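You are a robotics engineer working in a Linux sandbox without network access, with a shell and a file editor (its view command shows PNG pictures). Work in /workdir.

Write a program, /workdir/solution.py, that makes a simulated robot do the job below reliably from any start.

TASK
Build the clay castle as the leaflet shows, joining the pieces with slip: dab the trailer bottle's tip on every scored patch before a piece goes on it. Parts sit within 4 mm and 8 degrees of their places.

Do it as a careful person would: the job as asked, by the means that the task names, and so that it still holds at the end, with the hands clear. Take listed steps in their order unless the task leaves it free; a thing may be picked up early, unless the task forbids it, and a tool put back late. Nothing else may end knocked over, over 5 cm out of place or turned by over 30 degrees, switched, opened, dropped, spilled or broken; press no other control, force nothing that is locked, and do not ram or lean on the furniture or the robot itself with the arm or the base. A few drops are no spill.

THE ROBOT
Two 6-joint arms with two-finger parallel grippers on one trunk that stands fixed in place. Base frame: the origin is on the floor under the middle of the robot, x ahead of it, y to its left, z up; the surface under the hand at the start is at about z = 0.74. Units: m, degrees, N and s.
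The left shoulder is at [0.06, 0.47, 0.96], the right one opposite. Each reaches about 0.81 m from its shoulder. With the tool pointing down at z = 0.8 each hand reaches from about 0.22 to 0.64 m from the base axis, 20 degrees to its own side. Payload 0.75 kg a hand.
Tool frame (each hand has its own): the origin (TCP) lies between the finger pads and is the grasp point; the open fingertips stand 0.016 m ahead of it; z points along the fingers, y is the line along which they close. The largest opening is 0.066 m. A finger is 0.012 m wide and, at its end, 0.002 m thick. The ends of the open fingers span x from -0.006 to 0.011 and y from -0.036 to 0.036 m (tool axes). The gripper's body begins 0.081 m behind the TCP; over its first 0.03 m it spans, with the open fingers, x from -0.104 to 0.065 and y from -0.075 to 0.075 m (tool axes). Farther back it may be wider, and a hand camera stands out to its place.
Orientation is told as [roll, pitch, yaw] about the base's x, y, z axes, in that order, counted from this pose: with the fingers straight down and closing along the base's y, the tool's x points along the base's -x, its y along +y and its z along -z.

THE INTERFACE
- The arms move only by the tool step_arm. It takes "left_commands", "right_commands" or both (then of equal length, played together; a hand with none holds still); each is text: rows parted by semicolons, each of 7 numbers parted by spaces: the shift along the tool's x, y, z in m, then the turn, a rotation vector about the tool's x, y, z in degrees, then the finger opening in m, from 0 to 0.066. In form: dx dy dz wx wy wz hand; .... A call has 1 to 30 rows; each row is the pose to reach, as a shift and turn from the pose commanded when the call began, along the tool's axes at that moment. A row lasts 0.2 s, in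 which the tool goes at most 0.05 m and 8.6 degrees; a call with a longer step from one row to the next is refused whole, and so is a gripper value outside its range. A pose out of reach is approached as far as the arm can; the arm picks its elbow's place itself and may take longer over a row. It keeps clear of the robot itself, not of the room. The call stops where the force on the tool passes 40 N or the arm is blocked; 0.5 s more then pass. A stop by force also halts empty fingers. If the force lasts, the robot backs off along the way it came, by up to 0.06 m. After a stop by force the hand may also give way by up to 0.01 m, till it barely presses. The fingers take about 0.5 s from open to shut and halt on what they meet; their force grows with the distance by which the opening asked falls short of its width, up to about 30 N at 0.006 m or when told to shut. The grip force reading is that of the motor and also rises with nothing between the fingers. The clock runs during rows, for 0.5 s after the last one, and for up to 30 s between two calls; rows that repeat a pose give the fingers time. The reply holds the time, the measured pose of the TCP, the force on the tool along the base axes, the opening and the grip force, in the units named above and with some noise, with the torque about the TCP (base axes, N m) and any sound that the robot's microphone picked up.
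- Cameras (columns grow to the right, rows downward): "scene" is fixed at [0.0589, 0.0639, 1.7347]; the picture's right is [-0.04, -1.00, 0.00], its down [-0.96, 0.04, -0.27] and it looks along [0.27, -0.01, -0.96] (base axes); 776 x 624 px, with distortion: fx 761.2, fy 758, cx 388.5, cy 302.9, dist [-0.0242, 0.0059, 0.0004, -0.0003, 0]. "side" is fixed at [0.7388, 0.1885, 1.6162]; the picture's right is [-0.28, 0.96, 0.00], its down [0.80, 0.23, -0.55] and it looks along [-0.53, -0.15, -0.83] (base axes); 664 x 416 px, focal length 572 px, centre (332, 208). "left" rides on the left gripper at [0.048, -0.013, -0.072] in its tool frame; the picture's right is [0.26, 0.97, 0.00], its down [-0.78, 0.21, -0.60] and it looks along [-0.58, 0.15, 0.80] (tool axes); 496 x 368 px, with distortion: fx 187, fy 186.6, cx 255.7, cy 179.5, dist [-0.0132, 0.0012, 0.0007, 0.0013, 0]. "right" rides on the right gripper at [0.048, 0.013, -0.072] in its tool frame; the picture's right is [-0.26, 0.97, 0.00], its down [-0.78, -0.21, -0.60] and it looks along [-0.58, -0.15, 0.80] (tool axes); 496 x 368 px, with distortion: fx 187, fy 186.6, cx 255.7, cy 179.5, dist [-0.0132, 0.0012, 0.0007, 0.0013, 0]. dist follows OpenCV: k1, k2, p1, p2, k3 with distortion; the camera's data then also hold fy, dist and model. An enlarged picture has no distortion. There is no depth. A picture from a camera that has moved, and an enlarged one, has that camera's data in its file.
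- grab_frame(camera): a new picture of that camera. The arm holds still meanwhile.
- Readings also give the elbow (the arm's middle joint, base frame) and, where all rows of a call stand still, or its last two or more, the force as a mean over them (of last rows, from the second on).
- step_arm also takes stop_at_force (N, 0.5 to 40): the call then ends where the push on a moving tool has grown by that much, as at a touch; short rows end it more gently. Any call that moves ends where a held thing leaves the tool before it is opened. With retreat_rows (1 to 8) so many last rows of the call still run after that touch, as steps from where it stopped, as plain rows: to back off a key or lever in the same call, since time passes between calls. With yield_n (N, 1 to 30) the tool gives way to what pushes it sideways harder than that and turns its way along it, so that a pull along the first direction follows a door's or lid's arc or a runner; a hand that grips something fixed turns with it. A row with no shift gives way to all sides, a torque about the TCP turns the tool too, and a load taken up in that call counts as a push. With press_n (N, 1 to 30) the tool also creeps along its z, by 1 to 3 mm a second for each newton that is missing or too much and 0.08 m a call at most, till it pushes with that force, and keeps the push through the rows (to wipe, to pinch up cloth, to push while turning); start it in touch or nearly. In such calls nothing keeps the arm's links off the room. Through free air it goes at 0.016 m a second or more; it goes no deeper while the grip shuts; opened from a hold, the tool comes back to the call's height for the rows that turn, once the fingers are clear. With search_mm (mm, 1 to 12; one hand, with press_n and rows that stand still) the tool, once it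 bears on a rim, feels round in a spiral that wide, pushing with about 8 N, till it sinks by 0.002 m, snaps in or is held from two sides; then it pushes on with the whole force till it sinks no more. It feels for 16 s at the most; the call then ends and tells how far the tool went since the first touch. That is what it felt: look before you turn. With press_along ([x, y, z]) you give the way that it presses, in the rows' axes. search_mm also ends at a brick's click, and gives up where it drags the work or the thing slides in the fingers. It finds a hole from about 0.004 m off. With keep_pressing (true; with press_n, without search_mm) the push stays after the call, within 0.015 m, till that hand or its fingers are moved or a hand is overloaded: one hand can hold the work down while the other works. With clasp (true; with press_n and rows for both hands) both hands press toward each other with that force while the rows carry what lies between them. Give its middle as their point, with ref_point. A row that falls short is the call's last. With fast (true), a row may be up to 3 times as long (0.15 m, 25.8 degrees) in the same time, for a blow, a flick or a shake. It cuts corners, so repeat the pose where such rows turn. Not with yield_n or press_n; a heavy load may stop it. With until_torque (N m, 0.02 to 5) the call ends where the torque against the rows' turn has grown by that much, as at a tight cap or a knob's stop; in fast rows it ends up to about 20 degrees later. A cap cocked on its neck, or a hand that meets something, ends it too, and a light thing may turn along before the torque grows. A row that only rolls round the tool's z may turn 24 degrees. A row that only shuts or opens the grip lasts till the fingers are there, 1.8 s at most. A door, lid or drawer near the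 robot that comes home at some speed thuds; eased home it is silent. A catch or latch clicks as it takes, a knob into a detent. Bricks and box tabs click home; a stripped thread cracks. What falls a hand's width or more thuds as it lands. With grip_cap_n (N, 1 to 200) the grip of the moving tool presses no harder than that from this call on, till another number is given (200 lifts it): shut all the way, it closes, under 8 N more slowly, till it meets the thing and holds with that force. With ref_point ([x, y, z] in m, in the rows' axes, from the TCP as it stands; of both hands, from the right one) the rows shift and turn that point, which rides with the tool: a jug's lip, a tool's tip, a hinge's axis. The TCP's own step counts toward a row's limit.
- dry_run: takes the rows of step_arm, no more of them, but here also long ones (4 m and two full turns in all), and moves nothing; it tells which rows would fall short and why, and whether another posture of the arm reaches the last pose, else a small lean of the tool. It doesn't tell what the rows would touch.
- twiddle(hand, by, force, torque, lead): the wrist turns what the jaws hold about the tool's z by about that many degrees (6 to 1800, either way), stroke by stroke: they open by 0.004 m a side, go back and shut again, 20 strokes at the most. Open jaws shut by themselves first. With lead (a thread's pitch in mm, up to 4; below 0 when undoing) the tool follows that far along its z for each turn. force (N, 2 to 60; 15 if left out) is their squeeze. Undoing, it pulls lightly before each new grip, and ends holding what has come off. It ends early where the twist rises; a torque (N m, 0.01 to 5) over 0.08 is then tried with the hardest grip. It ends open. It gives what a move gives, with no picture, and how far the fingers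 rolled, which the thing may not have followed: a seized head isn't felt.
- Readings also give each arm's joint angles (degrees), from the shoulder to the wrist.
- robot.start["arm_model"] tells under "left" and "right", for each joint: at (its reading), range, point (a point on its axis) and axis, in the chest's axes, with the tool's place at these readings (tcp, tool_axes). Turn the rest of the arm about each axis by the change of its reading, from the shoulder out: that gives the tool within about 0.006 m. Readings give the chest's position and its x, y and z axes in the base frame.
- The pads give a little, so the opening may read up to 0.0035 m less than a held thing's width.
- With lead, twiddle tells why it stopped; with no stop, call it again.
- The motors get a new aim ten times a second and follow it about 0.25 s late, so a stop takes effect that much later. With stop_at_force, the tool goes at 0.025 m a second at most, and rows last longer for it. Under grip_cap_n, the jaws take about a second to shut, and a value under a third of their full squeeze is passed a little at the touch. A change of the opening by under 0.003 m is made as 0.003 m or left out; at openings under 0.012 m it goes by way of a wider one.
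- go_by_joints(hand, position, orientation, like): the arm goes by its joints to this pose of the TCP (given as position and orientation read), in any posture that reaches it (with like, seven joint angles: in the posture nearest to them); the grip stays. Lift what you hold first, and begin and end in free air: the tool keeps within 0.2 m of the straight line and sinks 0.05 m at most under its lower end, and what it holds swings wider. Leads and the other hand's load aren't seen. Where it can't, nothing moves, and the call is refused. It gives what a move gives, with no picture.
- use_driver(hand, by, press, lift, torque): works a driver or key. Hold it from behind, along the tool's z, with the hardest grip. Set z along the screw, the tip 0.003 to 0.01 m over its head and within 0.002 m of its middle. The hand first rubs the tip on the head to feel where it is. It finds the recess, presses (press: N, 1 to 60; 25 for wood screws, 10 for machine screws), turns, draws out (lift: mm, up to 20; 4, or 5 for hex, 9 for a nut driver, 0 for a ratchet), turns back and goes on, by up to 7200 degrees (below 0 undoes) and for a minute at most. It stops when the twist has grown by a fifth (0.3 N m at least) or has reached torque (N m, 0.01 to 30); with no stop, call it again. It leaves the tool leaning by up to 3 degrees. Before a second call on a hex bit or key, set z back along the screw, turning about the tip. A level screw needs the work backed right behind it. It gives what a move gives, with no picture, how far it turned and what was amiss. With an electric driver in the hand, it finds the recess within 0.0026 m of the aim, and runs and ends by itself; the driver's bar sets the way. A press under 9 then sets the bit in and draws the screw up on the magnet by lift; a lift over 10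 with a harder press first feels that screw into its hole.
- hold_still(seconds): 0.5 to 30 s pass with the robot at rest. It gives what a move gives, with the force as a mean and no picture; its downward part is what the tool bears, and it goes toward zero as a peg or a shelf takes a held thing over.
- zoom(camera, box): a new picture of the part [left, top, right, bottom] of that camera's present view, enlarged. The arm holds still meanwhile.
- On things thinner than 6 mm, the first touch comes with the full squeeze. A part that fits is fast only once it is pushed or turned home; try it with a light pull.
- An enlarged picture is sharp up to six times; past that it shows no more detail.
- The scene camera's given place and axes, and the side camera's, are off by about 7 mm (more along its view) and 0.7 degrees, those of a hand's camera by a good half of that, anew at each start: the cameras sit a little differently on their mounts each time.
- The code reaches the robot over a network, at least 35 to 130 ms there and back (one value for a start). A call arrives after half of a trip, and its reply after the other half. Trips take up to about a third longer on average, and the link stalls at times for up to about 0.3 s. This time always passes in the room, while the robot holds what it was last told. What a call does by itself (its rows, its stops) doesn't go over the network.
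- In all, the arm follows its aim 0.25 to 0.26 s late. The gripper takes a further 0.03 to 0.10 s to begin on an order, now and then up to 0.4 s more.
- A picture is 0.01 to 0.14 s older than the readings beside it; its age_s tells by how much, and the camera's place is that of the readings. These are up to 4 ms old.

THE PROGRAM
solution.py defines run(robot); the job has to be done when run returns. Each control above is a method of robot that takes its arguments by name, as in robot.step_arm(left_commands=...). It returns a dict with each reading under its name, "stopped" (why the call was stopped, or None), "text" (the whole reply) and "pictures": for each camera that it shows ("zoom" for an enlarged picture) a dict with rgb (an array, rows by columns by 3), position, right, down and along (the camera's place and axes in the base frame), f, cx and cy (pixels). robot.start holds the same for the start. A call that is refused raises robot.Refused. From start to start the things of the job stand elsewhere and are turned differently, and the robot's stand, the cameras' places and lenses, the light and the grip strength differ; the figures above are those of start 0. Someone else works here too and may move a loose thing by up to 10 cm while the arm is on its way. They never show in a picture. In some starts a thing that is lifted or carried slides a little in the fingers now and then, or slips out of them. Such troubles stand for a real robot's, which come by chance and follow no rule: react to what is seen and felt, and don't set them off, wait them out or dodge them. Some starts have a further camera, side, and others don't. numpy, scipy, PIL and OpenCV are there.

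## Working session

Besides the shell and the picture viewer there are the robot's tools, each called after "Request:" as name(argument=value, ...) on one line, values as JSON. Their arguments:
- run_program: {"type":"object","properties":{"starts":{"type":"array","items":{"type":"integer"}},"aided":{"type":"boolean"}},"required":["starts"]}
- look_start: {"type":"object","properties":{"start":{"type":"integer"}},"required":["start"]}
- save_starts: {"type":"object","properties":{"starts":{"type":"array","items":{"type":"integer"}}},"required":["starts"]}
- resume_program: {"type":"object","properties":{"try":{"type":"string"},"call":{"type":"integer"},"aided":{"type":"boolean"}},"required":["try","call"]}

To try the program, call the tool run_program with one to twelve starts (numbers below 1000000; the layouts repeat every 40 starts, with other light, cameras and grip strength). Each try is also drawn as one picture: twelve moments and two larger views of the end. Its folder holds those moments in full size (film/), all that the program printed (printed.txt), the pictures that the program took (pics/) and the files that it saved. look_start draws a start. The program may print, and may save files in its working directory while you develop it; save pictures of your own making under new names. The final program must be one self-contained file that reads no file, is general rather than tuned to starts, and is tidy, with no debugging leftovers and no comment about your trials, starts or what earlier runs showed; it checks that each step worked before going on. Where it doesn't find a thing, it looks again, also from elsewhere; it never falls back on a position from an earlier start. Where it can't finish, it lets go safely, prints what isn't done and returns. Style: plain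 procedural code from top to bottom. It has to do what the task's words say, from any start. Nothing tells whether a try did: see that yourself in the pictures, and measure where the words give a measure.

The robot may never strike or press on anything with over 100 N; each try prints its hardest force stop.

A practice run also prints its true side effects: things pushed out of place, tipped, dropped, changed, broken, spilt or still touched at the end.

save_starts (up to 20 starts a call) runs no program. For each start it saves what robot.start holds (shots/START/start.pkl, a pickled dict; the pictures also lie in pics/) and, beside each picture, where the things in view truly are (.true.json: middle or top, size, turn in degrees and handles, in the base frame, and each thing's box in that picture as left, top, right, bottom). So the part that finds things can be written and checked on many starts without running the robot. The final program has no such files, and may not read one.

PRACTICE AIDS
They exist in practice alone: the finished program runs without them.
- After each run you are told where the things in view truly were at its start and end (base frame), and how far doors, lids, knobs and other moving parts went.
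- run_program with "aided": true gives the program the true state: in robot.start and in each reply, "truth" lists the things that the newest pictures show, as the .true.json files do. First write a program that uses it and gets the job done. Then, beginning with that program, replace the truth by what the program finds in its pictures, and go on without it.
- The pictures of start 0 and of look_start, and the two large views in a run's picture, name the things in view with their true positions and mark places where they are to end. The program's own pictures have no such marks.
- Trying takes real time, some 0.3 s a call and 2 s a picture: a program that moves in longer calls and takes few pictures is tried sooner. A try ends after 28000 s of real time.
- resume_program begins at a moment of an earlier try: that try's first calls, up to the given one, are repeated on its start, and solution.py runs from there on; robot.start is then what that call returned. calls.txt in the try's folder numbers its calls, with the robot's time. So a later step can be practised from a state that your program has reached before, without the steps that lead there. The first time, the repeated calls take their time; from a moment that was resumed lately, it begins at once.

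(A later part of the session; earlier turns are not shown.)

```bash
cd /workdir; ls; ls dev | head -100; wc -l dev/p[0-9a]_*.py; cat dev/pa_build.py
```

```text
__pycache__
build.sh
dev
dev_bak_1
dev_bak_2
dev_bak_3
dev_bak_4
dev_bak_5
dev_bak_6
dev_bak_7
mont.py
pics
plans
runs
shots
show.py
solution.py
start0
truth_all.json
ages.py
bare.py
cams.pkl
carrystat.py
dabpics.py
data.py
dbg.py
dettest.py
drops.py
dropstat.py
droptest.py
e1.py
e10.py
e2.py
e3.py
e4.py
e5.py
e6.py
e7.py
e8.py
e9.py
ed.py
floormove.py
floortrace.py
full0.pkl
hbshow.py
heldbench.py
heldjumps.py
heldpic.py
heldstat.py
heldtry.py
k0.py
lk.py
mock.py
moved.py
ov.py
p1_shapes.py
p2_vision.py
p3_survey.py
p4_arm.py
p5_identify.py
p6_travel.py
p7_look.py
p8_locate.py
p9_route.py
pa_build.py
plans.py
raw.py
refine.py
rp.py
score.py
seats.py
seats2.py
sl.sh
tooltrace.py
x1.py
x2.py
x3.py
x4.py
x5.py
x6.py
x7.py
z_debug.py
z_resume.py
   248 dev/p1_shapes.py
   268 dev/p2_vision.py
   260 dev/p3_survey.py
   188 dev/p4_arm.py
    82 dev/p5_identify.py
   136 dev/p6_travel.py
   225 dev/p7_look.py
   176 dev/p8_locate.py
   208 dev/p9_route.py
   658 dev/pa_build.py
  2449 total


# ---------------------------------------------------------------- picking up and setting down

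FLOOR_ENDS = np.array([(x, y, 9) for x in (-95, 95) for y in (-30, 0, 30)]) * MM


def clearing_height(piece, tool):
    """How far the fingers must rise from this grasp to be well over the piece."""
    return corners_of(piece)[:, 2].max() - apply(tool, [0, 0, 16 * MM])[2] + 20 * MM


def closed_grip(piece, tool):
    """How a piece sits once the fingers have closed on it from this pose: centred, and flat against the pads."""
    seen = inverse(piece.T) @ tool
    closing, pads = seen[:3, 1], apply(seen, PADS)
    square = closing * (np.abs(closing) == np.abs(closing).max() if piece.shape.turns else np.array([1, 1, 0]))
    square /= np.linalg.norm(square)
    slide = square * (square @ (piece.shape.middle - pads))
    return inverse(twisted(seen, np.r_[slide, rot_vector(rot_between(closing, square))], pads))


def close_on(arm, piece, width):
    set_fingers(arm, 0)
    if not -5 * MM < arm.opening - width < 3 * MM:
        set_fingers(arm, max(width, arm.opening) + 14 * MM)
        piece.lost = True
        raise Trouble(f"the fingers did not close on the {piece.kind}")
    arm.held, arm.width = piece, width
    arm.grip = arm.first_grip = closed_grip(piece, tool_at(arm))


def pick(piece, carry):
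    """Look at the piece from just above, come down around it, close and lift."""
    arm, grasp = carry.arm, carry.grasp
    for thing in present():
        if thing.missed:
            if among(thing, WORLD.pieces):
                refute(thing)
            raise Trouble(f"the {thing.kind} seems to have moved")
    use_arm(arm)
    arm.asked = roomy_opening(piece.T @ grasp, carry.span, without(present(), piece) + [WORLD.leaflet, PLATFORM])
    way = way_out(piece.T @ grasp)
    above = min(clearing_height(piece, piece.T @ grasp), 0.06) * way
    variant = piece.variants[:1]
    for _ in range(3):
        approach(arm, shifted(piece.T @ grasp, above))
        look(arm, [piece], corners_of(piece))
        if variant and variant[0] is not piece.variants[0]:
            raise Trouble(f"the {piece.kind} lies another way up than it seemed")
        distance, angle = miss_of(tool_at(arm), shifted(piece.T @ grasp, above))
        if distance < 4 * MM and angle < 5 * DEG:
            break
    for attempt in range(3):
        settle(arm, joints_for(arm, piece.T @ grasp), way=way)
        miss = tool_at(arm)[:3, 3] - (piece.T @ grasp)[:3, 3]
        if miss @ way > 7 * MM or attempt == 2 and np.linalg.norm(miss) > 4 * MM:
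            raise Trouble(f"the fingers did not get around the {piece.kind}")
        if np.linalg.norm(miss - (miss @ way) * way) < 1.3 * MM and abs(miss @ way) < 1.6 * MM:
            break
    close_on(arm, piece, carry.width)
    if piece is WORLD.bottle:
        back_off(arm, 0.085 * way)
    else:  # A piece that does not lie flat may rest on a round tool, which a brisk lift would set rolling.
        back_off(arm, 0.03 * way, gently=not piece.flat)


def touch_down(arm, tool, before=()):
    """Lower the tool to this pose and on, till what it holds bears lightly. Gives the height where it touched."""
    for depth in np.array([2.5, 4.7, 7.0, 9.5]) * MM:
        short = settle(arm, joints_for(arm, shifted(tool, -depth * UP)), before, touch=True)
        if short > 1.3 * MM:
            return short - depth
        before = ()
    raise Trouble(f"the {arm.held.kind} met nothing where it should")


def release(arm, place):
    """Stop pressing, open the fingers, and leave the piece level on its place."""
    piece = arm.held
    send(arm, [links(arm, arm.q - expected_lag(arm, arm.q, 0.3 * arm.way))[2]])
    tool = tool_at(arm)
    T = tool @ arm.grip
    piece.T = pose(rot_between(T[:3, :3] @ place[2, :3], UP) @ T[:3, :3], [*T[:2, 3], place[2, 3]])
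    piece.flat, piece.sure, piece.rivals = piece is not WORLD.bottle, True, []
    arm.held = None
    set_fingers(arm, roomy_opening(tool, arm.width, without(present(), piece) + [WORLD.leaflet]))


def rise_from(arm, piece):
    tool = tool_at(arm)
    back_off(arm, min(clearing_height(piece, tool), 0.06) * way_out(tool))


def hover_over(arm, anchor, places, rise, aside, extras=0.0):
    """Carry the held thing over the best of these places (in the anchor's frame) and look. Gives that place."""
    grip = None
    for attempt in range(3):
        if grip is not arm.first_grip:
            grip, place = arm.first_grip, places[best_place(arm, anchor.T @ places, rise, extras)]
        above = rise * UP + anchor.T[:3, :3] @ aside
        if anchor is WORLD.floor and attempt == 0:
            view_castle(arm, shifted(anchor.T @ place @ inverse(arm.grip), above - 0.02 * UP))
        approach(arm, shifted(anchor.T @ place @ inverse(arm.grip), above))
        look_at_place(arm, anchor, place)
        distance, angle = miss_of(tool_at(arm) @ arm.grip, shifted(anchor.T @ place, above))
        if distance < 3.5 * MM and angle < 5 * DEG:
            break
    return place


def held_corners(arm):
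    return apply(tool_at(arm) @ arm.grip, arm.held.shape.corners)


def look_at_place(arm, anchor, place):
    points = [held_corners(arm), apply(anchor.T @ place, arm.held.shape.corners)]
    points += [corners_of(anchor)] * (anchor is not WORLD.board)
    look(arm, [anchor] * (anchor is WORLD.stand), np.vstack(points), 0.55)
    if anchor.missed:
        raise Trouble(f"the {anchor.kind} seems to have moved")


def go_over(arm, tool, spots):
    """Go to a place above this tool pose from which the camera shows the most of these spots of the castle."""
    points, things = apply(WORLD.floor.T, spots), present() + WORLD.fixtures
    sideways = (-105, -75, -45, -30, -15, 0, 15, 30, 45, 75, 105)
    moves = np.array(list(itertools.product(sideways, sideways, (28, 70), (0, 22))))
    tools = np.array([shifted(tool @ pose(rot_y(move[3] * DEG)), move[:3] * MM) for move in moves])

    def hindrance(i):
        return unseen_from(arm, tools[i], points, things) if gap(with_load(arm, tools[i]), things) > 9 * MM else np.inf

    cost = np.linalg.norm(moves[:, :3], axis=1) / 60 + moves[:, 3] / 22 + 0.2 * discomfort(arm, tools)
    best, total = cheapest(cost, hindrance)
    goal = joints_for(arm, tools[best]) if total < np.inf else lifted(arm, joints_for(arm, tool), 0.03)
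    drive(arm, way_to(arm, goal) + [(goal, 3), (goal, 1)])


def view_castle(arm, tool):
    """Measure the castle's pose from a place above this tool pose where the floor's rim shows well.
    If the load hides too much of it, the things around it serve as marks."""
    go_over(arm, tool, FLOOR_ENDS)
    floor, points = WORLD.floor, np.vstack([held_corners(arm), corners_of(WORLD.floor)])
    try:
        look(arm, [floor], points, 0.55)
    except Trouble:
        if floor.seen > 25 and floor.match < 0.6:
            raise
        look(arm, [], points, 0.9)


def put_down(arm, anchor, places, rise=0.025, extras=0.0):
    """Set the held thing down on the board or in the stand."""
    piece, place = arm.held, hover_over(arm, anchor, places, rise, np.zeros(3), extras)
    tool = anchor.T @ place @ inverse(arm.grip)
    if touch_down(arm, tool, [(joints_for(arm, shifted(tool, 0.5 * rise * UP)), 3)]) > 9 * MM:
        raise Trouble(f"the {arm.held.kind} met something on its way down")
    release(arm, anchor.T @ place)
    piece.lost = piece.kind in SELF_RIGHTING and tilt_of(piece.T) > 20 * DEG
    rise_from(arm, piece)
    if piece.lost:
        raise Trouble(f"the {piece.kind} was let go leaning and has to be found again")


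def put_away(arm):
    """Free the hand: the bottle goes into its stand, a piece onto the board."""
    piece = arm.held
    if piece is WORLD.bottle:
        likes = likes_of(piece.shape)
        return put_down(arm, WORLD.stand, IN_STAND @ likes, 0.082, 6 * (1 - likes[:, 0, 0]) ** 0.5)
    places, extras = free_places(piece, present(), True)
    likes = likes_of(piece.shape)
    places = (inverse(WORLD.board.T) @ places[:, None] @ likes).reshape(-1, 4, 4)
    put_down(arm, WORLD.board, places, extras=3 * np.repeat(extras, len(likes)))


def lay_down(arm):
    """The last resort for a thing that sits badly in the fingers: lower it by feel on a free place, and let go."""
    piece = arm.held
    places, costs = free_places(body("cone", np.eye(4)), present(), False)
    tools = np.array([pose(tool_at(arm)[:3, :3], T[:3, 3] + (0.03 + 2 * piece.shape.radius) * UP) for T in places])
    tool = tools[np.argmin(3 * costs + discomfort(arm, tools))] if len(places) else tool_at(arm)
    approach(arm, tool)
    while settle(arm, joints_for(arm, tool), touch=True) < 3 * MM and tool[2, 3] > BOARD_Z + 0.02:
        tool = shifted(tool, -5 * MM * UP)
    piece.lost, arm.held = True, None
    set_fingers(arm, WIDEST)
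    back_off(arm, 0.06 * UP)


def free_hand(arm):
    for _ in range(3):
        try:
            return put_away(arm)
        except Trouble:
            if arm.held is None:
                raise
            back_off(arm, 0.02 * UP)
    lay_down(arm)
    raise Trouble(f"the {arm.name} hand could only lay down what it held")


def move_on_board(piece, carry):
    pick(piece, carry)
    put_down(carry.arm, WORLD.board, inverse(WORLD.board.T) @ carry.place @ likes_of(piece.shape))
    look(carry.arm, [piece], corners_of(piece))


def clear_away(points, works_without):
    """Move the loose piece away that keeps the hand from these points; works_without(pieces) tells which it is."""
    def distance(place):
        return np.linalg.norm((points - place)[:, :2], axis=1).min()

    loose = sorted((t for t in present() if among(t, WORLD.pieces)), key=lambda t: distance(middle_of(t)))
    for count, blocker in enumerate(loose[:6], 1):
        if works_without(loose[:count]):
            inspect(blocker)
            near = without(present(), blocker)
            places, costs = free_places(blocker, near, False)
            costs += [12 * max(1 - distance(T[:3, 3]) / 0.17, 0) for T in places]
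            carry = route(blocker, places, costs, 0.04, near) if len(places) else None
            if carry:
                move_on_board(blocker, carry)
            return carry is not None
    return False


def bring_near(piece, goal, rise, ghosts=()):
    """Set a piece down anew, as often as needed, till one carry takes it to the goal. Gives that carry.

    ghosts stand in for pieces that will be in the castle by then."""
    def route_without(pieces):
        return route(piece, [goal], [0], rise, without(present(), piece, *pieces) + list(ghosts))

    for _ in range(7):
        inspect(piece)
        carry = route_without([])
        if carry is None:
            if not clear_away(np.array([middle_of(piece), goal[:3, 3]]), route_without):
                break
        elif carry.last:
            return carry
        else:
            move_on_board(piece, carry)
    piece.lost = True
    raise Trouble(f"no grasp takes the {piece.kind} to its place")


def aim_of(step):
    """The step's place, drawn half way toward where the pieces under it sit, and kept clear of those beside it."""
    offsets = [patch.under.seat[:3, 3] - patch.under.place[:3, 3] for patch in step.patches]
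    aim = shifted(step.place, np.mean(offsets, 0) * [0.5, 0.5, 0])
    beside = [body(other.kind, other.seat) for other in joined_steps() if other.place[2, 3] == step.place[2, 3]]
    for _ in range(3):
        if gap([body(step.kind, aim)], beside) < 1.6 * MM:
            aim = shifted(aim, step.aside / 10)
    return aim


def join(arm, step):
    """Set the held piece on its place in the castle, look, and set it anew if it stands off."""
    piece, floor = arm.held, WORLD.floor
    place = hover_over(arm, floor, aim_of(step) @ likes_of(piece.shape), step.rise, step.aside)

    def tool_for(shift):
        return shifted(floor.T @ place @ inverse(arm.grip), shift)

    beside = joints_for(arm, tool_for(20 * MM * UP + floor.T[:3, :3] @ step.aside))
    if settle(arm, joints_for(arm, tool_for(6 * MM * UP)), [(beside, 1 + int(step.rise / 0.012))]) > 10 * MM:
        raise Trouble(f"the {piece.kind} met something on its way down")
    look_at_place(arm, floor, place)
    lead = np.zeros(3)
    for allowed in np.array([1.0, 1.0, 1.1, 1.3, 1.5, 1.8, 2.2, 2.8]) * MM:
        if not stays_wet(step, 0):
            raise Trouble(f"the slip for the {piece.kind} has dried")
        step.tried = piece
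        height = touch_down(arm, tool_for(lead))
        if height > 12 * MM:
            raise Trouble(f"the {piece.kind} met something on its way down")
        if abs(height) > 3.5 * MM:  # The touch tells better than the pictures how low it hangs.
            arm.grip = arm.first_grip = inverse(tool_at(arm)) @ shifted(tool_at(arm) @ arm.grip, -height * UP)
        elif is_near(piece, tool_at(arm) @ arm.grip, floor.T @ place, allowed):
            release(arm, floor.T @ place)
            if seat_seen(arm, piece) is None or is_near(piece, piece.T, floor.T @ place, allowed + 0.7 * MM):
                rise_from(arm, piece)
                if confirm(arm, step, piece, 3.8 * MM):
                    return
                settle(arm, joints_for(arm, piece.T @ inverse(arm.grip)))
            close_on(arm, piece, arm.width)
        look_at_place(arm, floor, place)
        miss = (tool_at(arm) @ arm.grip - floor.T @ place)[:3, 3] * [1, 1, 0]
        lead = np.clip(lead - 0.6 * miss, -allowed - 0.3 * MM, allowed + 0.3 * MM)
    raise Trouble(f"the {piece.kind} does not settle on its place")


def seat_seen(arm, piece, widest=1.0):
    """Look how a piece stands on the castle; None if the picture does not tell."""
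    try:
        look(arm, [piece, WORLD.floor], corners_of(piece, WORLD.floor), 0.55, widest=widest)
    except Trouble:
        return None
    return inverse(WORLD.floor.T) @ piece.T


def is_seated(step, piece, seat, allowed):
    return any(is_near(piece, seat, place, allowed) for place in step.place @ likes_of(piece.shape))


< truncated lines 406-438 >
...iew = look(arm, [floor], corners_of(floor), 0.4)
    plate, pieces = body("bare floor", floor.T), [body(step.kind, floor.T @ step.seat) for step in steps]
    freedoms = [freedom([piece], loose_spread(piece, 0.7)) for piece in pieces]
    fit(view, [plate] + pieces, [freedom(None, spread(2, 0.25), top)] + freedoms, [PLATFORM, WORLD.leaflet],
        without(present(), floor), 3, False)
    for step, piece in zip(steps, pieces):
        change = twist_between(step.seat, inverse(floor.T) @ piece.T)
        step.seat = twisted(step.seat, 0.6 * change * (min(plate.firm, piece.match) > 0.45), step.seat[:3, 3])
    shape_castle()


def review(step):
    """After a trouble, see whether the piece that was being set down stands on its patch; then its slip has set."""
    piece, goal, step.tried = step.tried, WORLD.floor.T @ step.place, None
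    if piece.lost or np.linalg.norm(piece.T[:3, 3] - goal[:3, 3]) < 0.02:
        arm, last = nearest_arm(goal[:3, 3]), (piece.T, piece.lost)
        use_arm(arm)
        for turn in (0, 50, -50):
            outward = rot_z(turn * DEG) @ np.where(step.place[:2, 3].any(), np.sign(step.place[:3, 3]), -1) * [1, 1, 0]
            piece.T, piece.lost = WORLD.floor.T @ step.place, False
            go_view(arm, middle_of(piece), 0.17, UP + 0.6 * WORLD.floor.T[:3, :3] @ outward)
            if seat_seen(arm, piece, 2.5) is not None and confirm(arm, step, piece, 14 * MM):
                return
        piece.T, piece.lost = last


def is_near(piece, T, goal, allowed):
    twist = twist_between(goal, T)
    return (np.linalg.norm(twist[:2]) < allowed and abs(twist[2]) < 4 * MM and np.linalg.norm(twist[3:5]) < 5 * DEG
            and abs(twist[5]) * (piece.shape.turns > 0) < 1.5 * DEG + allowed * 1.2 * DEG / MM)


# ---------------------------------------------------------------- slip

SLIP_LIFE, DRYING_TIME, SETTING_TIME, CARRY_TIME = 250.0, 360.0, 35.0, 35.0


def dab_spots(patch):
    x, y, z, half_x, half_y = patch
    if half_x == half_y:
        offsets = [(7 * MM * np.cos(a), 7 * MM * np.sin(a)) for a in np.array([90, 210, 330]) * DEG]
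    else:
        reach = 0.75 * max(half_x, half_y)
        offsets = np.outer(np.linspace(-reach, reach, 3 if reach < 0.02 else 5), [half_x > half_y, half_x < half_y])
    return np.array([(x + dx, y + dy, z) for dx, dy in offsets])


def tip_in_view(arm, grip):
    arm.lens.T = arm.mount
    pixel = project(arm.lens, grip[:3, 3])
    return ((pixel > 8) & (pixel < arm.lens.size - 8)).all()


def dab_turn(arm, grip, spots, things):
    """How to hold the bottle at these spots: in reach, clear of the castle, its tip in view. Gives the cost too."""
    leans = [np.eye(3)] + [rot_about(np.array([np.cos(a), np.sin(a), 0]) * tilt * DEG)
                           for tilt in (8, 16, 24, 32, 42) for a in np.arange(12) * np.pi / 6]
    turns = np.array([lean @ rot_z(yaw * DEG) for lean in leans for yaw in range(0, 360, 15)])
    bottles = np.tile(np.eye(4), (len(turns), len(spots), 1, 1))
    bottles[..., :3, :3], bottles[..., :3, 3] = turns[:, None], spots
    tools = bottles @ inverse(grip)
    cost = hand_costs(arm, tools, 0.02).max(1) + (np.arccos(turns[:, 2, 2].clip(-1, 1)) / (28 * DEG)) ** 2
    cost += 0.2 * np.nan_to_num(np.abs(joints_for(arm, tools[:, 0]) - arm.q).max(1))

    def hindrance(i):
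        near = 9 * MM
        for tool, T in zip(tools[i], bottles[i]):
            near = min(gap([body("bottle but its tip", T)], things, near),
                       gap(hand_solids(tool, 0.04), things, near + 3 * MM) - 3 * MM)
            if near < 3 * MM:
                return np.inf
        unseen = hidden(apply(tools[i, 0], arm.mount[:3, 3]), spots + 3 * MM * UP, things, 1 * MM)
        return 4 * (1 - near / (9 * MM)) + 1.5 * unseen.mean()

    best, total = cheapest(cost, hindrance)
    return turns[best], total


def bottle_carry(arm, patches, left_out=()):
    """The grasp of the bottle in its stand that serves these patches best; None if none serves the first."""
    bottle, grasps = WORLD.bottle, grasps_of("bottle")
    things = without(present(), bottle, *left_out) + [WORLD.leaflet, PLATFORM]
    slants = np.arctan2(-grasps.T[:, 2, 0], -grasps.T[:, 2, 2]) / DEG
    likings = grasps.cost + np.abs(slants - 20) / 30 + [1.5 - 1.5 * tip_in_view(arm, inverse(T)) for T in grasps.T]
    best = Record(cost=np.inf)
    for g in sorted(np.flatnonzero((slants > 15) & (slants < 55)), key=lambda g: likings[g]):
        tools = bottle.T @ likes_of(bottle.shape) @ grasps.T[g]
        like, cost = cheapest(hand_costs(arm, tools, 0.085), lambda i: crowding(tools[i], 0.04, things, 0.085))
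        cost = cost / 2 + likings[g]
        for k, spots in enumerate(patches):
            if cost < best.cost:
                trouble = dab_turn(arm, inverse(grasps.T[g]), spots, things)[1]
                cost += max(trouble - 1.5, 0) if trouble < np.inf or k == 0 else 30
        if cost < best.cost:
            best = Record(arm=arm, grasp=inverse(bottle.T) @ tools[like], width=grasps.width[g], span=grasps.width[g],
                          cost=cost)
    return best if best.cost < np.inf else None


def look_at_spots(arm, spots):
    """Look at spots of the castle and at the bottle in the hand."""
    return look(arm, [], np.vstack([apply(WORLD.floor.T, spots), held_corners(arm)]))


def is_bare(view, spot):
    """Whether the score lines still show on a spot of the castle; a drop of slip covers them."""
    grid = np.stack(np.meshgrid(*2 * [np.arange(-16, 17) * 0.4 * MM], [0.7 * MM]), -1)[:, :, 0]
    points, core = apply(WORLD.floor.T, spot + grid), np.s_[11:22, 11:22]
    pixels = project(view, points).astype(np.float32)
    if ((pixels[core] < 3) | (pixels[core] > view.size - 4)).any() or hidden(
            view.T[:3, 3], points[core].reshape(-1, 3), view.riders, 1.5 * MM).any():
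        return False
    light = np.log(cv2.remap(view.rgb, pixels, None, cv2.INTER_CUBIC).mean(2).astype(np.float32) + 10)
    lines = cv2.morphologyEx(cv2.GaussianBlur(light, (0, 0), 0.7), cv2.MORPH_BLACKHAT, np.ones((7, 7), np.uint8))
    return cv2.GaussianBlur(lines, (0, 0), 3.0)[core].min() > 0.06


def dab_patch(arm, patch):
    """Touch the patch's spots with the bottle's tip till each shows a drop. False if the grip won't do."""
    floor, spots, stained = WORLD.floor, apply(patch.under.seat, patch.spots), patch.touched > 0
    R, cost = dab_turn(arm, arm.grip, apply(floor.T, spots), present() + [WORLD.leaflet, PLATFORM])
    if cost == np.inf:
        return False
    # A drop leaves the tip just before it touches, while the arm still swings a little about its waist.
    swing = 3 * MM * arm.side * np.cross(UP, floor.T[:3, 3] - shoulder_of(arm))

    def tool_for(spot, height):
        return pose(R, apply(floor.T, spot) - swing + height * UP) @ inverse(arm.grip)

    spots = np.array(sorted(spots, key=lambda spot: -gap([body("bottle but its tip", tool_for(spot, 0) @ arm.grip)],
                                                         [floor], 9 * MM)))
    view_castle(arm, tool_for(spots[0], 0))
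    for attempt in range(3):
        approach(arm, tool_for(spots[0], 8 * MM))
        look_at_spots(arm, spots)
        depth, before = (1.2 + attempt) * MM, ()
        for spot in spots:
            patch.touched = WORLD.time
            short = settle(arm, joints_for(arm, tool_for(spot, -depth)), before, touch=True)
            if short > 8 * MM:
                raise Trouble("the bottle met something on its way down")
            depth -= 0.5 * (short - 1 * MM)
            before = [(joints_for(arm, shifted(tool_at(arm), 9 * MM * UP)), 2)]
        grip = arm.first_grip
        back_off(arm, 15 * MM * UP)
        go_over(arm, tool_for(spots[-1], 0), spots)
        view = look_at_spots(arm, spots)
        if miss_of(grip, arm.first_grip)[1] > 6 * DEG:
            raise Trouble("the bottle has swung in the fingers")
        # Dried drops look like fresh ones, so a stained patch is gone over twice.
        bare = sum(is_bare(view, spot) for spot in spots) + (stained and attempt == 0)
        if bare <= (0, len(spots) // 2, len(spots) - 1)[attempt]:
            return True
    raise Trouble("no slip comes onto a patch")


def bring_bottle_home():
    if not bottle_is_home():
        carry = bring_near(WORLD.bottle, WORLD.stand.T @ IN_STAND, 0.082)
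        pick(WORLD.bottle, carry)
        put_away(carry.arm)


def dab(patches):
    """Take the bottle, dab these patches, and put it back; with a new grasp where one does not serve for all.
    Fresh slip does not take on stale drops, so those have to dry first."""
    bottle, arm = WORLD.bottle, WORLD.arms[1]
    bring_bottle_home()
    wait_till(max(patch.touched for patch in patches) + DRYING_TIME)
    for _ in range(len(patches) + 2):
        spots = [apply(WORLD.floor.T @ patch.under.seat, patch.spots) for patch in patches]
        carry = bottle_carry(arm, spots)
        if carry is None:
            ends = np.array([spots[0][0], middle_of(bottle)])
            if not clear_away(ends, lambda pieces: bottle_carry(arm, spots[:1], pieces)):
                break
            continue
        pick(bottle, carry)
        while patches:
            wait_till(patches[0].under.joined + SETTING_TIME - 10)
            began = WORLD.time
            if not dab_patch(arm, patches[0]):
                break
            patches.pop(0).dabbed = began + 8
        put_away(arm)
        if not patches:
            return
    raise Trouble("the bottle cannot be brought to a patch")


def wait_till(time):
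    while WORLD.time < time:
        take_readings(WORLD.robot.hold_still(seconds=float(np.clip(time - WORLD.time, 0.5, 30))))


# ---------------------------------------------------------------- the job

def leaflet_steps():
    """The steps in the leaflet's order, in rounds that are dabbed together."""
    def step(kind, place, patches, rise=25, aside=(0, 0), yaw=0):
        patches = [Record(under=under, spots=dab_spots(SHAPES[under.kind].scored[i]), dabbed=-np.inf, touched=-np.inf)
                   for under, i in patches]
        return Record(kind=kind, place=pose(rot_z(yaw * DEG), np.array(place) * MM), patches=patches, rise=rise * MM,
                      aside=np.r_[aside, 0] * MM, tried=None, seat=None, joined=None, good=False)

    floor = Record(kind="floor", place=np.eye(4), seat=np.eye(4), joined=-np.inf)
    back = step("window wall", (0, 22.5, 10), [(floor, 0)])
    sides = [step("short wall", (37 * x, 0, 10), [(floor, i)], 68, (0, -4), 90) for x, i in ((-1, 1), (1, 2))]
    front = step("gate wall", (0, -22.5, 10), [(floor, 3), (floor, 4)], 68, (0, -4))
    roof = step("roof", (0, 0, 65.3), [(back, 0), (front, 0)])
    turret = step("turret", (0, 0, 75.5), [(roof, 0)])
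    spire = step("spire", (0, 0, 103.7), [(turret, 0)])
    towers = [step("tower", (68.3 * x, 0, 10), [(floor, i)], 75, (4 * x, 0)) for x, i in ((-1, 5), (1, 6))]
    cones = [step("cone", (68.3 * x, 0, 80.2), [(tower, 0)], 25, (2 * x, 0)) for x, tower in zip((-1, 1), towers)]
    return [[back, *sides, front], [roof], [turret], [spire, *towers], cones]


def stays_wet(step, seconds):
    return all(WORLD.time + seconds - patch.dabbed < SLIP_LIFE for patch in step.patches)


def build_round(steps):
    """Lay the round's pieces ready, dab their patches, and join as many as the slip stays wet for."""
    if steps[0].tried is not None:
        return review(steps[0])
    for piece in WORLD.pieces:
        if not piece.lost:
            inspect(piece)
    chosen, ghosts = [], []
    for step in steps:
        goal = WORLD.floor.T @ step.place
        free = [t for t in without(WORLD.pieces, *chosen) if t.kind == step.kind and not t.lost]
        if not free:
            raise Trouble(f"a {step.kind} is not found")
        chosen.append(min(free, key=lambda t: np.linalg.norm(t.T[:3, 3] - goal[:3, 3])))
        bring_near(chosen[-1], goal, step.rise, ghosts)
        ghosts.append(body(step.kind, goal))
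    if not stays_wet(steps[0], CARRY_TIME):
        dab([patch for step in steps for patch in step.patches])
    for step, piece in zip(steps, chosen):
        if not stays_wet(step, CARRY_TIME):
            return
        carry = bring_near(piece, WORLD.floor.T @ step.place, step.rise)
        pick(piece, carry)
        join(carry.arm, step)
        for side in (-1, 1):
            measure_castle(carry.arm, side)


def recover():
    """At the start and after a trouble: get the hands out of the work, see where everything is, and free the hands."""
    for arm in WORLD.arms:
        if not arm.parked:
            if arm.held is None and arm.asked == 0:
                arm.asked = 20 * MM
            back_off(arm, (0.085 if arm.held is WORLD.bottle else 0.05) * UP)
    find_things()
    for arm in WORLD.arms:
        if arm.held is not None:
            free_hand(arm)
    for thing in (WORLD.floor, WORLD.stand, WORLD.bottle):
        if thing.lost:
            raise Trouble(f"the {thing.kind} is not found")


def begin(robot):
    WORLD.robot, WORLD.board, WORLD.leaflet = robot, None, None
    WORLD.arms = [new_arm(name, robot.start) for name in ("left", "right")]
    take_readings(robot.start)
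    WORLD.things = [body(kind, np.eye(4)) for kind in ("floor", "stand", "bottle", *LONG_WALLS, "roof", "turret",
                                                       "spire", *2 * ["short wall", "tower", "cone"])]
    for thing in WORLD.things:
        thing.lost = True
    WORLD.floor, WORLD.stand, WORLD.bottle, *WORLD.pieces = WORLD.things
    WORLD.fixtures, WORLD.refuted = [TABLE, PLATFORM], []
    WORLD.rounds = leaflet_steps()


def work():
    """Do what is still to do, from wherever the job stands."""
    for arm in WORLD.arms:
        if arm.looks < 3:
            use_arm(arm)
    for steps in WORLD.rounds:
        while steps[-1].joined is None:
            build_round([step for step in steps if step.joined is None])
    bring_bottle_home()


def finish():
    """Leave the hands empty and clear of the work, let the last join set, and tell what is not done."""
    for arm, _ in itertools.product(WORLD.arms, range(3)):
        try:
            if arm.held is not None:
                free_hand(arm)
            park(arm)
        except (Trouble, WORLD.robot.Refused, ValueError) as trouble:
            print(f"{WORLD.time:.0f} s: {trouble}")
    steps = list(itertools.chain(*WORLD.rounds))
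    wait_till(max(step.joined or 0 for step in steps) + SETTING_TIME)
    for step in steps:
        if not step.good:
            print(f"Not done: a {step.kind} {'sits off its place' if step.joined else 'is not on the castle'}.")
    if WORLD.bottle.lost or not bottle_is_home():
        print("Not done: the bottle is not in its stand.")


def run(robot):
    begin(robot)
    for _ in range(20):
        try:
            recover()
            work()
            break
        except (Trouble, robot.Refused, ValueError) as trouble:
            print(f"{WORLD.time:.0f} s: {trouble}")
    finish()
```

```bash
cd /workdir; sed -n 236,275p dev/pa_build.py; cat dev/p7_look.py
```

```text
    for _ in range(7):
        inspect(piece)
        carry = route_without([])
        if carry is None:
            if not clear_away(np.array([middle_of(piece), goal[:3, 3]]), route_without):
                break
        elif carry.last:
            return carry
        else:
            move_on_board(piece, carry)
    piece.lost = True
    raise Trouble(f"no grasp takes the {piece.kind} to its place")


def aim_of(step):
    """The step's place, drawn half way toward where the pieces under it sit, and kept clear of those beside it."""
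    offsets = [patch.under.seat[:3, 3] - patch.under.place[:3, 3] for patch in step.patches]
    aim = shifted(step.place, np.mean(offsets, 0) * [0.5, 0.5, 0])
    beside = [body(other.kind, other.seat) for other in joined_steps() if other.place[2, 3] == step.place[2, 3]]
    for _ in range(3):
        if gap([body(step.kind, aim)], beside) < 1.6 * MM:
            aim = shifted(aim, step.aside / 10)
    return aim


def join(arm, step):
    """Set the held piece on its place in the castle, look, and set it anew if it stands off."""
    piece, floor = arm.held, WORLD.floor
    place = hover_over(arm, floor, aim_of(step) @ likes_of(piece.shape), step.rise, step.aside)

    def tool_for(shift):
        return shifted(floor.T @ place @ inverse(arm.grip), shift)

    beside = joints_for(arm, tool_for(20 * MM * UP + floor.T[:3, :3] @ step.aside))
    if settle(arm, joints_for(arm, tool_for(6 * MM * UP)), [(beside, 1 + int(step.rise / 0.012))]) > 10 * MM:
        raise Trouble(f"the {piece.kind} met something on its way down")
    look_at_place(arm, floor, place)
    lead = np.zeros(3)
    for allowed in np.array([1.0, 1.0, 1.1, 1.3, 1.5, 1.8, 2.2, 2.8]) * MM:
        if not stays_wet(step, 0):


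# ---------------------------------------------------------------- looking with a hand camera

def corners_of(*things):
    return np.vstack([apply(t.T, t.shape.corners) for t in things])


def hand_view(arm, points, least=0.5):
    """An enlarged picture of the hand's camera that holds these points, and at least that share of its field."""
    lens, tool = arm.lens, tool_at(arm)
    lens.T = tool @ arm.mount
    pixels = project(lens, points)
    low, high = np.clip([pixels.min(0) - 18, pixels.max(0) + 18], 0, lens.size)
    size = (lens.size * np.clip(((high - low) / lens.size).max(), least, 0.9)).astype(int)
    corner = np.clip((low + high - size) / 2, 0, lens.size - size).astype(int)
    reply = WORLD.robot.zoom(camera=arm.name, box=[int(n) for n in (*corner, *(corner + size))])
    view = view_of(reply["pictures"]["zoom"])
    view.T = lens.T
    view.riders = hand_solids(tool, arm.opening + MM * (arm.held is not None))[:2]
    return view


def find_fingers(arm):
    """Measure how the camera sits against the open fingers."""
    set_fingers(arm, WIDEST)
    tool = tool_at(arm)
    view = hand_view(arm, apply(tool, np.array([[0, -0.04, 0], [0, 0.04, 0]])), 0.4)
    fingers, view.riders = view.riders, []
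    for finger in fingers:
        finger.shape = solid(finger.shape.parts[:1])
    match = fit(view, fingers, [freedom(None, spread(3, 0.35), view.T[:3, 3].copy())], step=3)
    if match > 0.55:
        arm.mount = inverse(tool) @ view.T
    return match > 0.55


def colours_of(view, thing, others):
    """The picture's colours at points of a thing that the others do not hide."""
    points = apply(thing.T, inner_points(thing.shape, 80))
    pixels = project(view, points[~hidden(view.T[:3, 3], points, without(others, thing), 2 * MM)]).astype(int)
    pixels = pixels[((pixels >= 0) & (pixels < view.size)).all(1)]
    return channels(view)[pixels[:, 1], pixels[:, 0]]


def best_fit(view, things, focus, freedoms_for, tries, clay=None, **options):
    """Fit, try by try, till all agrees well. A try is a width of the freedoms and, if any, another pose for the
    first focus to start from. With clay, that focus must have this colour. Gives the best quality and freedoms."""
    movers = [view] + view.riders + things
    start, best = [t.T for t in movers], (-1.0,)
    for width, rival in tries:
        for thing, T in zip(movers, start):
            thing.T = T
        if rival is not None:
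            focus[0].T = rival
        freedoms = freedoms_for(width)
        overall = fit(view, things, freedoms, **options)
        quality = min([overall + 0.15] + [min(t.match * min(t.seen / 25, 1), t.firm + 0.3) for t in focus])
        quality -= 0.02 * width
        if clay is not None:
            tints = clay_tint(colours_of(view, focus[0], view.riders), clay)
            quality *= min(tints.sum() / (0.7 * len(tints) + 1), 1)
        if quality > best[0]:
            best = (quality, freedoms, [t.T for t in movers], [(t.seen, t.match, t.firm) for t in things])
        if quality > (0.68 if rival is None else 0.85):
            break
    for thing, T in zip(movers, best[2]):
        thing.T = T
    for thing, marks in zip(things, best[3]):
        thing.seen, thing.match, thing.firm = marks
    return best[:2]


def fit_held(arm, view):
    """Measure how the held thing sits in the fingers; it may have slid or swung about the pads.
    Where other things cover much of it, the last measure counts for more than this picture."""
    held, tool = arm.held, tool_at(arm)
    held.T, pads = tool @ arm.grip, apply(tool, PADS)
    free, shown = (len(edge_points(view, held, 3, [held], view.riders + screens)[0]) for screens in ([], present()))
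    if shown < min(0.6 * free, 50):
        view.riders.append(held)
        return
    covered = shown < 0.85 * free
    start, best, shift = tool @ (arm.grip if covered else arm.first_grip), (0.35, None), 0.6 if covered else 1.5
    # Each try: the swing that it starts from, how far it may have shifted, swung and sunk, and what speaks against it.
    # A wall shows only edge on, so that wrong poses fit it more easily.
    odds = 0.06 + 0.09 * ("wall" in held.kind) + 0.06 * covered
    tries = [(0, shift, 1.7 * shift, shift, 0), (0, shift, 1.7 * shift, 6, 0.8 * odds)]
    tries += [(swung, 2, 4, 3, odds) for swung in (0, 9, -9, 18, -18, 27, -27, 36, -36)]
    for swung, shift, swing, sink, odds in tries:
        held.T = twisted(start, np.r_[0, 0, 0, swung * DEG * tool[:3, 1]], pads)
        factor = np.c_[spread([shift, 0.5, shift], [1.2, swing, 1.2], tool[:3, :3]), np.r_[sink * MM * UP, 0, 0, 0]]
        fit(view, [held], [freedom([held], factor, pads)], present(), step=3)
        quality = 0.7 * held.match * min(held.seen / min(0.6 * shown, 50), 1) + 0.3 * (1 - held.amiss) - odds
        if quality > best[0]:
            best = (quality, held.T)
        if quality > 0.7:
            break
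    if best[1] is None:
        raise Trouble(f"the {held.kind} is not seen in the fingers")
    held.T = best[1]
    arm.grip = inverse(tool) @ held.T
    distance, angle = miss_of(arm.grip, arm.first_grip)
    if distance > 4 * MM or angle > 4 * DEG:
        arm.first_grip = arm.grip
    view.riders.append(held)


def loose_spread(thing, width):
    """How far a thing may be from where it was last seen."""
    if thing.flat:
        turn = min(2.5, 0.07 / thing.shape.radius) * (thing.shape.turns > 0)
        return seat_spread(thing, 1.8 * width, turn * width)
    return spread(3.0 * width, [6 * width, 6 * width, 6 * width * (thing.shape.turns > 0)], thing.T[:3, :3])


def camera_doubt(arm):
    """Let the local part of the arm's error fade with the way gone; gives how the errors move the tool."""
    kept = np.exp(-np.linalg.norm(arm.q - arm.last_look) / (25 * DEG)) if arm.last_look is not None else 1.0
    scale = np.r_[np.ones(18), np.full(6, kept)]
    arm.error, arm.last_look = arm.error * scale, arm.q
    arm.doubt = arm.doubt * np.outer(scale, scale) + np.diag(ERROR_SPREAD ** 2 * (1.001 - scale ** 2))
    tool = tool_at(arm)
    return np.array([twist_between(tool, tool_at(arm, error=arm.error + 1e-5 * e)) / 1e-5 for e in np.eye(24)]).T


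def look(arm, focus, points, least=0.5, rivals=(), widest=2.5):
    """Take a picture of these points and fit all that it shows. This corrects the arm's error, the grip, and
    the poses of the things in focus. Out of focus, the castle's floor is the steadiest mark."""
    J = camera_doubt(arm)
    tool = tool_at(arm)
    view = hand_view(arm, points, least)
    if arm.held is not None:
        fit_held(arm, view)
    camera, S = view.T, J @ arm.doubt @ J.T
    things = view.things = [t for t in present() + [WORLD.board]
                            if among(t, focus) or len(edge_points(view, t, 8, plain=True)[0]) > 5]
    before = [t.T for t in things]
    if not focus and sum(len(edge_points(view, t, 4, things, view.riders)[0]) for t in things) < 100:
        return view

    def freedoms_for(width):
        return [freedom(None, np.linalg.cholesky(S), tool[:3, 3])] + [
            freedom([t], loose_spread(t, width if among(t, focus) else 0.35 if t is WORLD.floor else 0.8))
            for t in things]

    tries = [(1.5, T) for T in rivals] + [(w, None) for w in ((1, 1, widest, widest) if arm.looks > 1 else [1] * 8)]
    doubtful = focus and not focus[0].sure
    quality, freedoms = best_fit(view, things, focus, freedoms_for, tries, arm.clay if doubtful else None,
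                                 screens=[PLATFORM, WORLD.leaflet])
    if quality < (0.5 if doubtful else 0.42):
        for thing, T in zip(things, before):
            thing.T = T
        arm.looks = min(arm.looks, 2)
        raise Trouble(f"the {focus[0].kind if focus else 'table'} is not where the {arm.name} hand expected it")
    if arm.clay is None and among(WORLD.floor, things) and WORLD.floor.seen * WORLD.floor.match > 40:
        colours = colours_of(view, WORLD.floor, things + view.riders)
        arm.clay = np.median(colours, 0) if len(colours) > 8 else None
    for thing, T in zip(things, before):
        fitted, kept = thing.T, among(thing, focus)
        if len(thing.variants) > 1 and thing.match > 0.6 and (kept or thing.flat and not thing.known):
            weigh(view, thing, things + view.riders)
        if not kept and thing is not WORLD.floor:
            thing.T = T @ inverse(fitted) @ thing.T
        thing.missed = thing.seen > 60 and thing.match < 0.2
    tell_long_walls_apart()
    gain = arm.doubt @ J.T @ np.linalg.inv(S)
    for _ in range(3):
        arm.error = arm.error + gain @ twist_between(tool_at(arm), view.T @ inverse(camera) @ tool)
    arm.doubt = arm.doubt - gain @ (S - freedoms[0].covariance) @ gain.T
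    arm.looks += 1
    return view


def unseen_from(arm, tool, points, things):
    """How many of these points the camera would not show from this pose of the tool."""
    arm.lens.T = tool @ arm.mount
    eye, pixels = arm.lens.T[:3, 3], project(arm.lens, points)
    unseen = hidden(eye, points, with_load(arm, tool), 6 * MM) | hidden(eye, points + 2 * MM * UP, things)
    return (unseen | ((pixels < 25) | (pixels > arm.lens.size - 25)).any(1)).sum()


def go_view(arm, point, distance, wanted, marks=np.zeros((0, 3))):
    """Bring the camera that far from a point, as nearly in the wanted direction from it as is comfortable,
    and with the marks in view."""
    leans = [np.eye(3)] + [rot_about(np.array([np.cos(a), np.sin(a), 0]) * tilt * DEG)
                           for tilt in (15, 30, 45) for a in np.arange(8) * np.pi / 4]
    turns = np.array([lean @ rot_z(yaw * DEG) @ TOOL_DOWN for lean in leans for yaw in range(0, 360, 20)])
    sight = arm.mount[:3, :3] @ rot_x((20 if len(marks) else 12) * DEG) @ UP
    tools = np.tile(np.eye(4), (len(turns), 1, 1))
    tools[:, :3, :3], tools[:, :3, 3] = turns, point - turns @ (arm.mount[:3, 3] + distance * sight)
    cost = discomfort(arm, tools) + 5 * (1 + turns @ sight @ wanted / np.linalg.norm(wanted))
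    cost += 0.3 * np.nan_to_num(np.abs(joints_for(arm, tools) - arm.q).max(1))
    things = present() + WORLD.fixtures

    def hindrance(i):
        eye = apply(tools[i], arm.mount[:3, 3])
        if gap(with_load(arm, tools[i]), things) < (22 if arm.looks else 29) * MM or hidden(
                eye, np.array([point + 0.04 * (eye - point) / distance]), without(things, TABLE)).any():
            return np.inf
        return 0.7 * unseen_from(arm, tools[i], marks, things)

    best, total = cheapest(cost, hindrance)
    if total == np.inf:
        raise Trouble(f"the {arm.name} hand finds no place to look from")
    goal = joints_for(arm, tools[best])
    drive(arm, way_to(arm, goal) + [(goal, 3), (goal, 1)])


def use_arm(arm):
    """Clear the other arm away; on first use, learn this one's errors from a few looks at the board."""
    park(without(WORLD.arms, arm)[0])
    for attempt in range(7):
        if arm.looks >= 3 and arm.fingers_found:
            return
        point = apply(WORLD.board.T, [arm.side * (0.1, 0.0, 0.17)[attempt % 3], 0, 0.03])
        wanted = np.array([(-0.5, 0.0, 1), (-0.1, -0.8 * arm.side, 1), (-0.3, 0.4 * arm.side, 1)][attempt % 3])
        arm.asked = WIDEST
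        go_view(arm, point, 0.25 if arm.looks else 0.3, wanted)
        arm.fingers_found = arm.fingers_found or find_fingers(arm)
        try:
            look(arm, [], point[None], 0.8)
        except Trouble:
            continue
    raise Trouble(f"the {arm.name} hand does not recognise the table")
```

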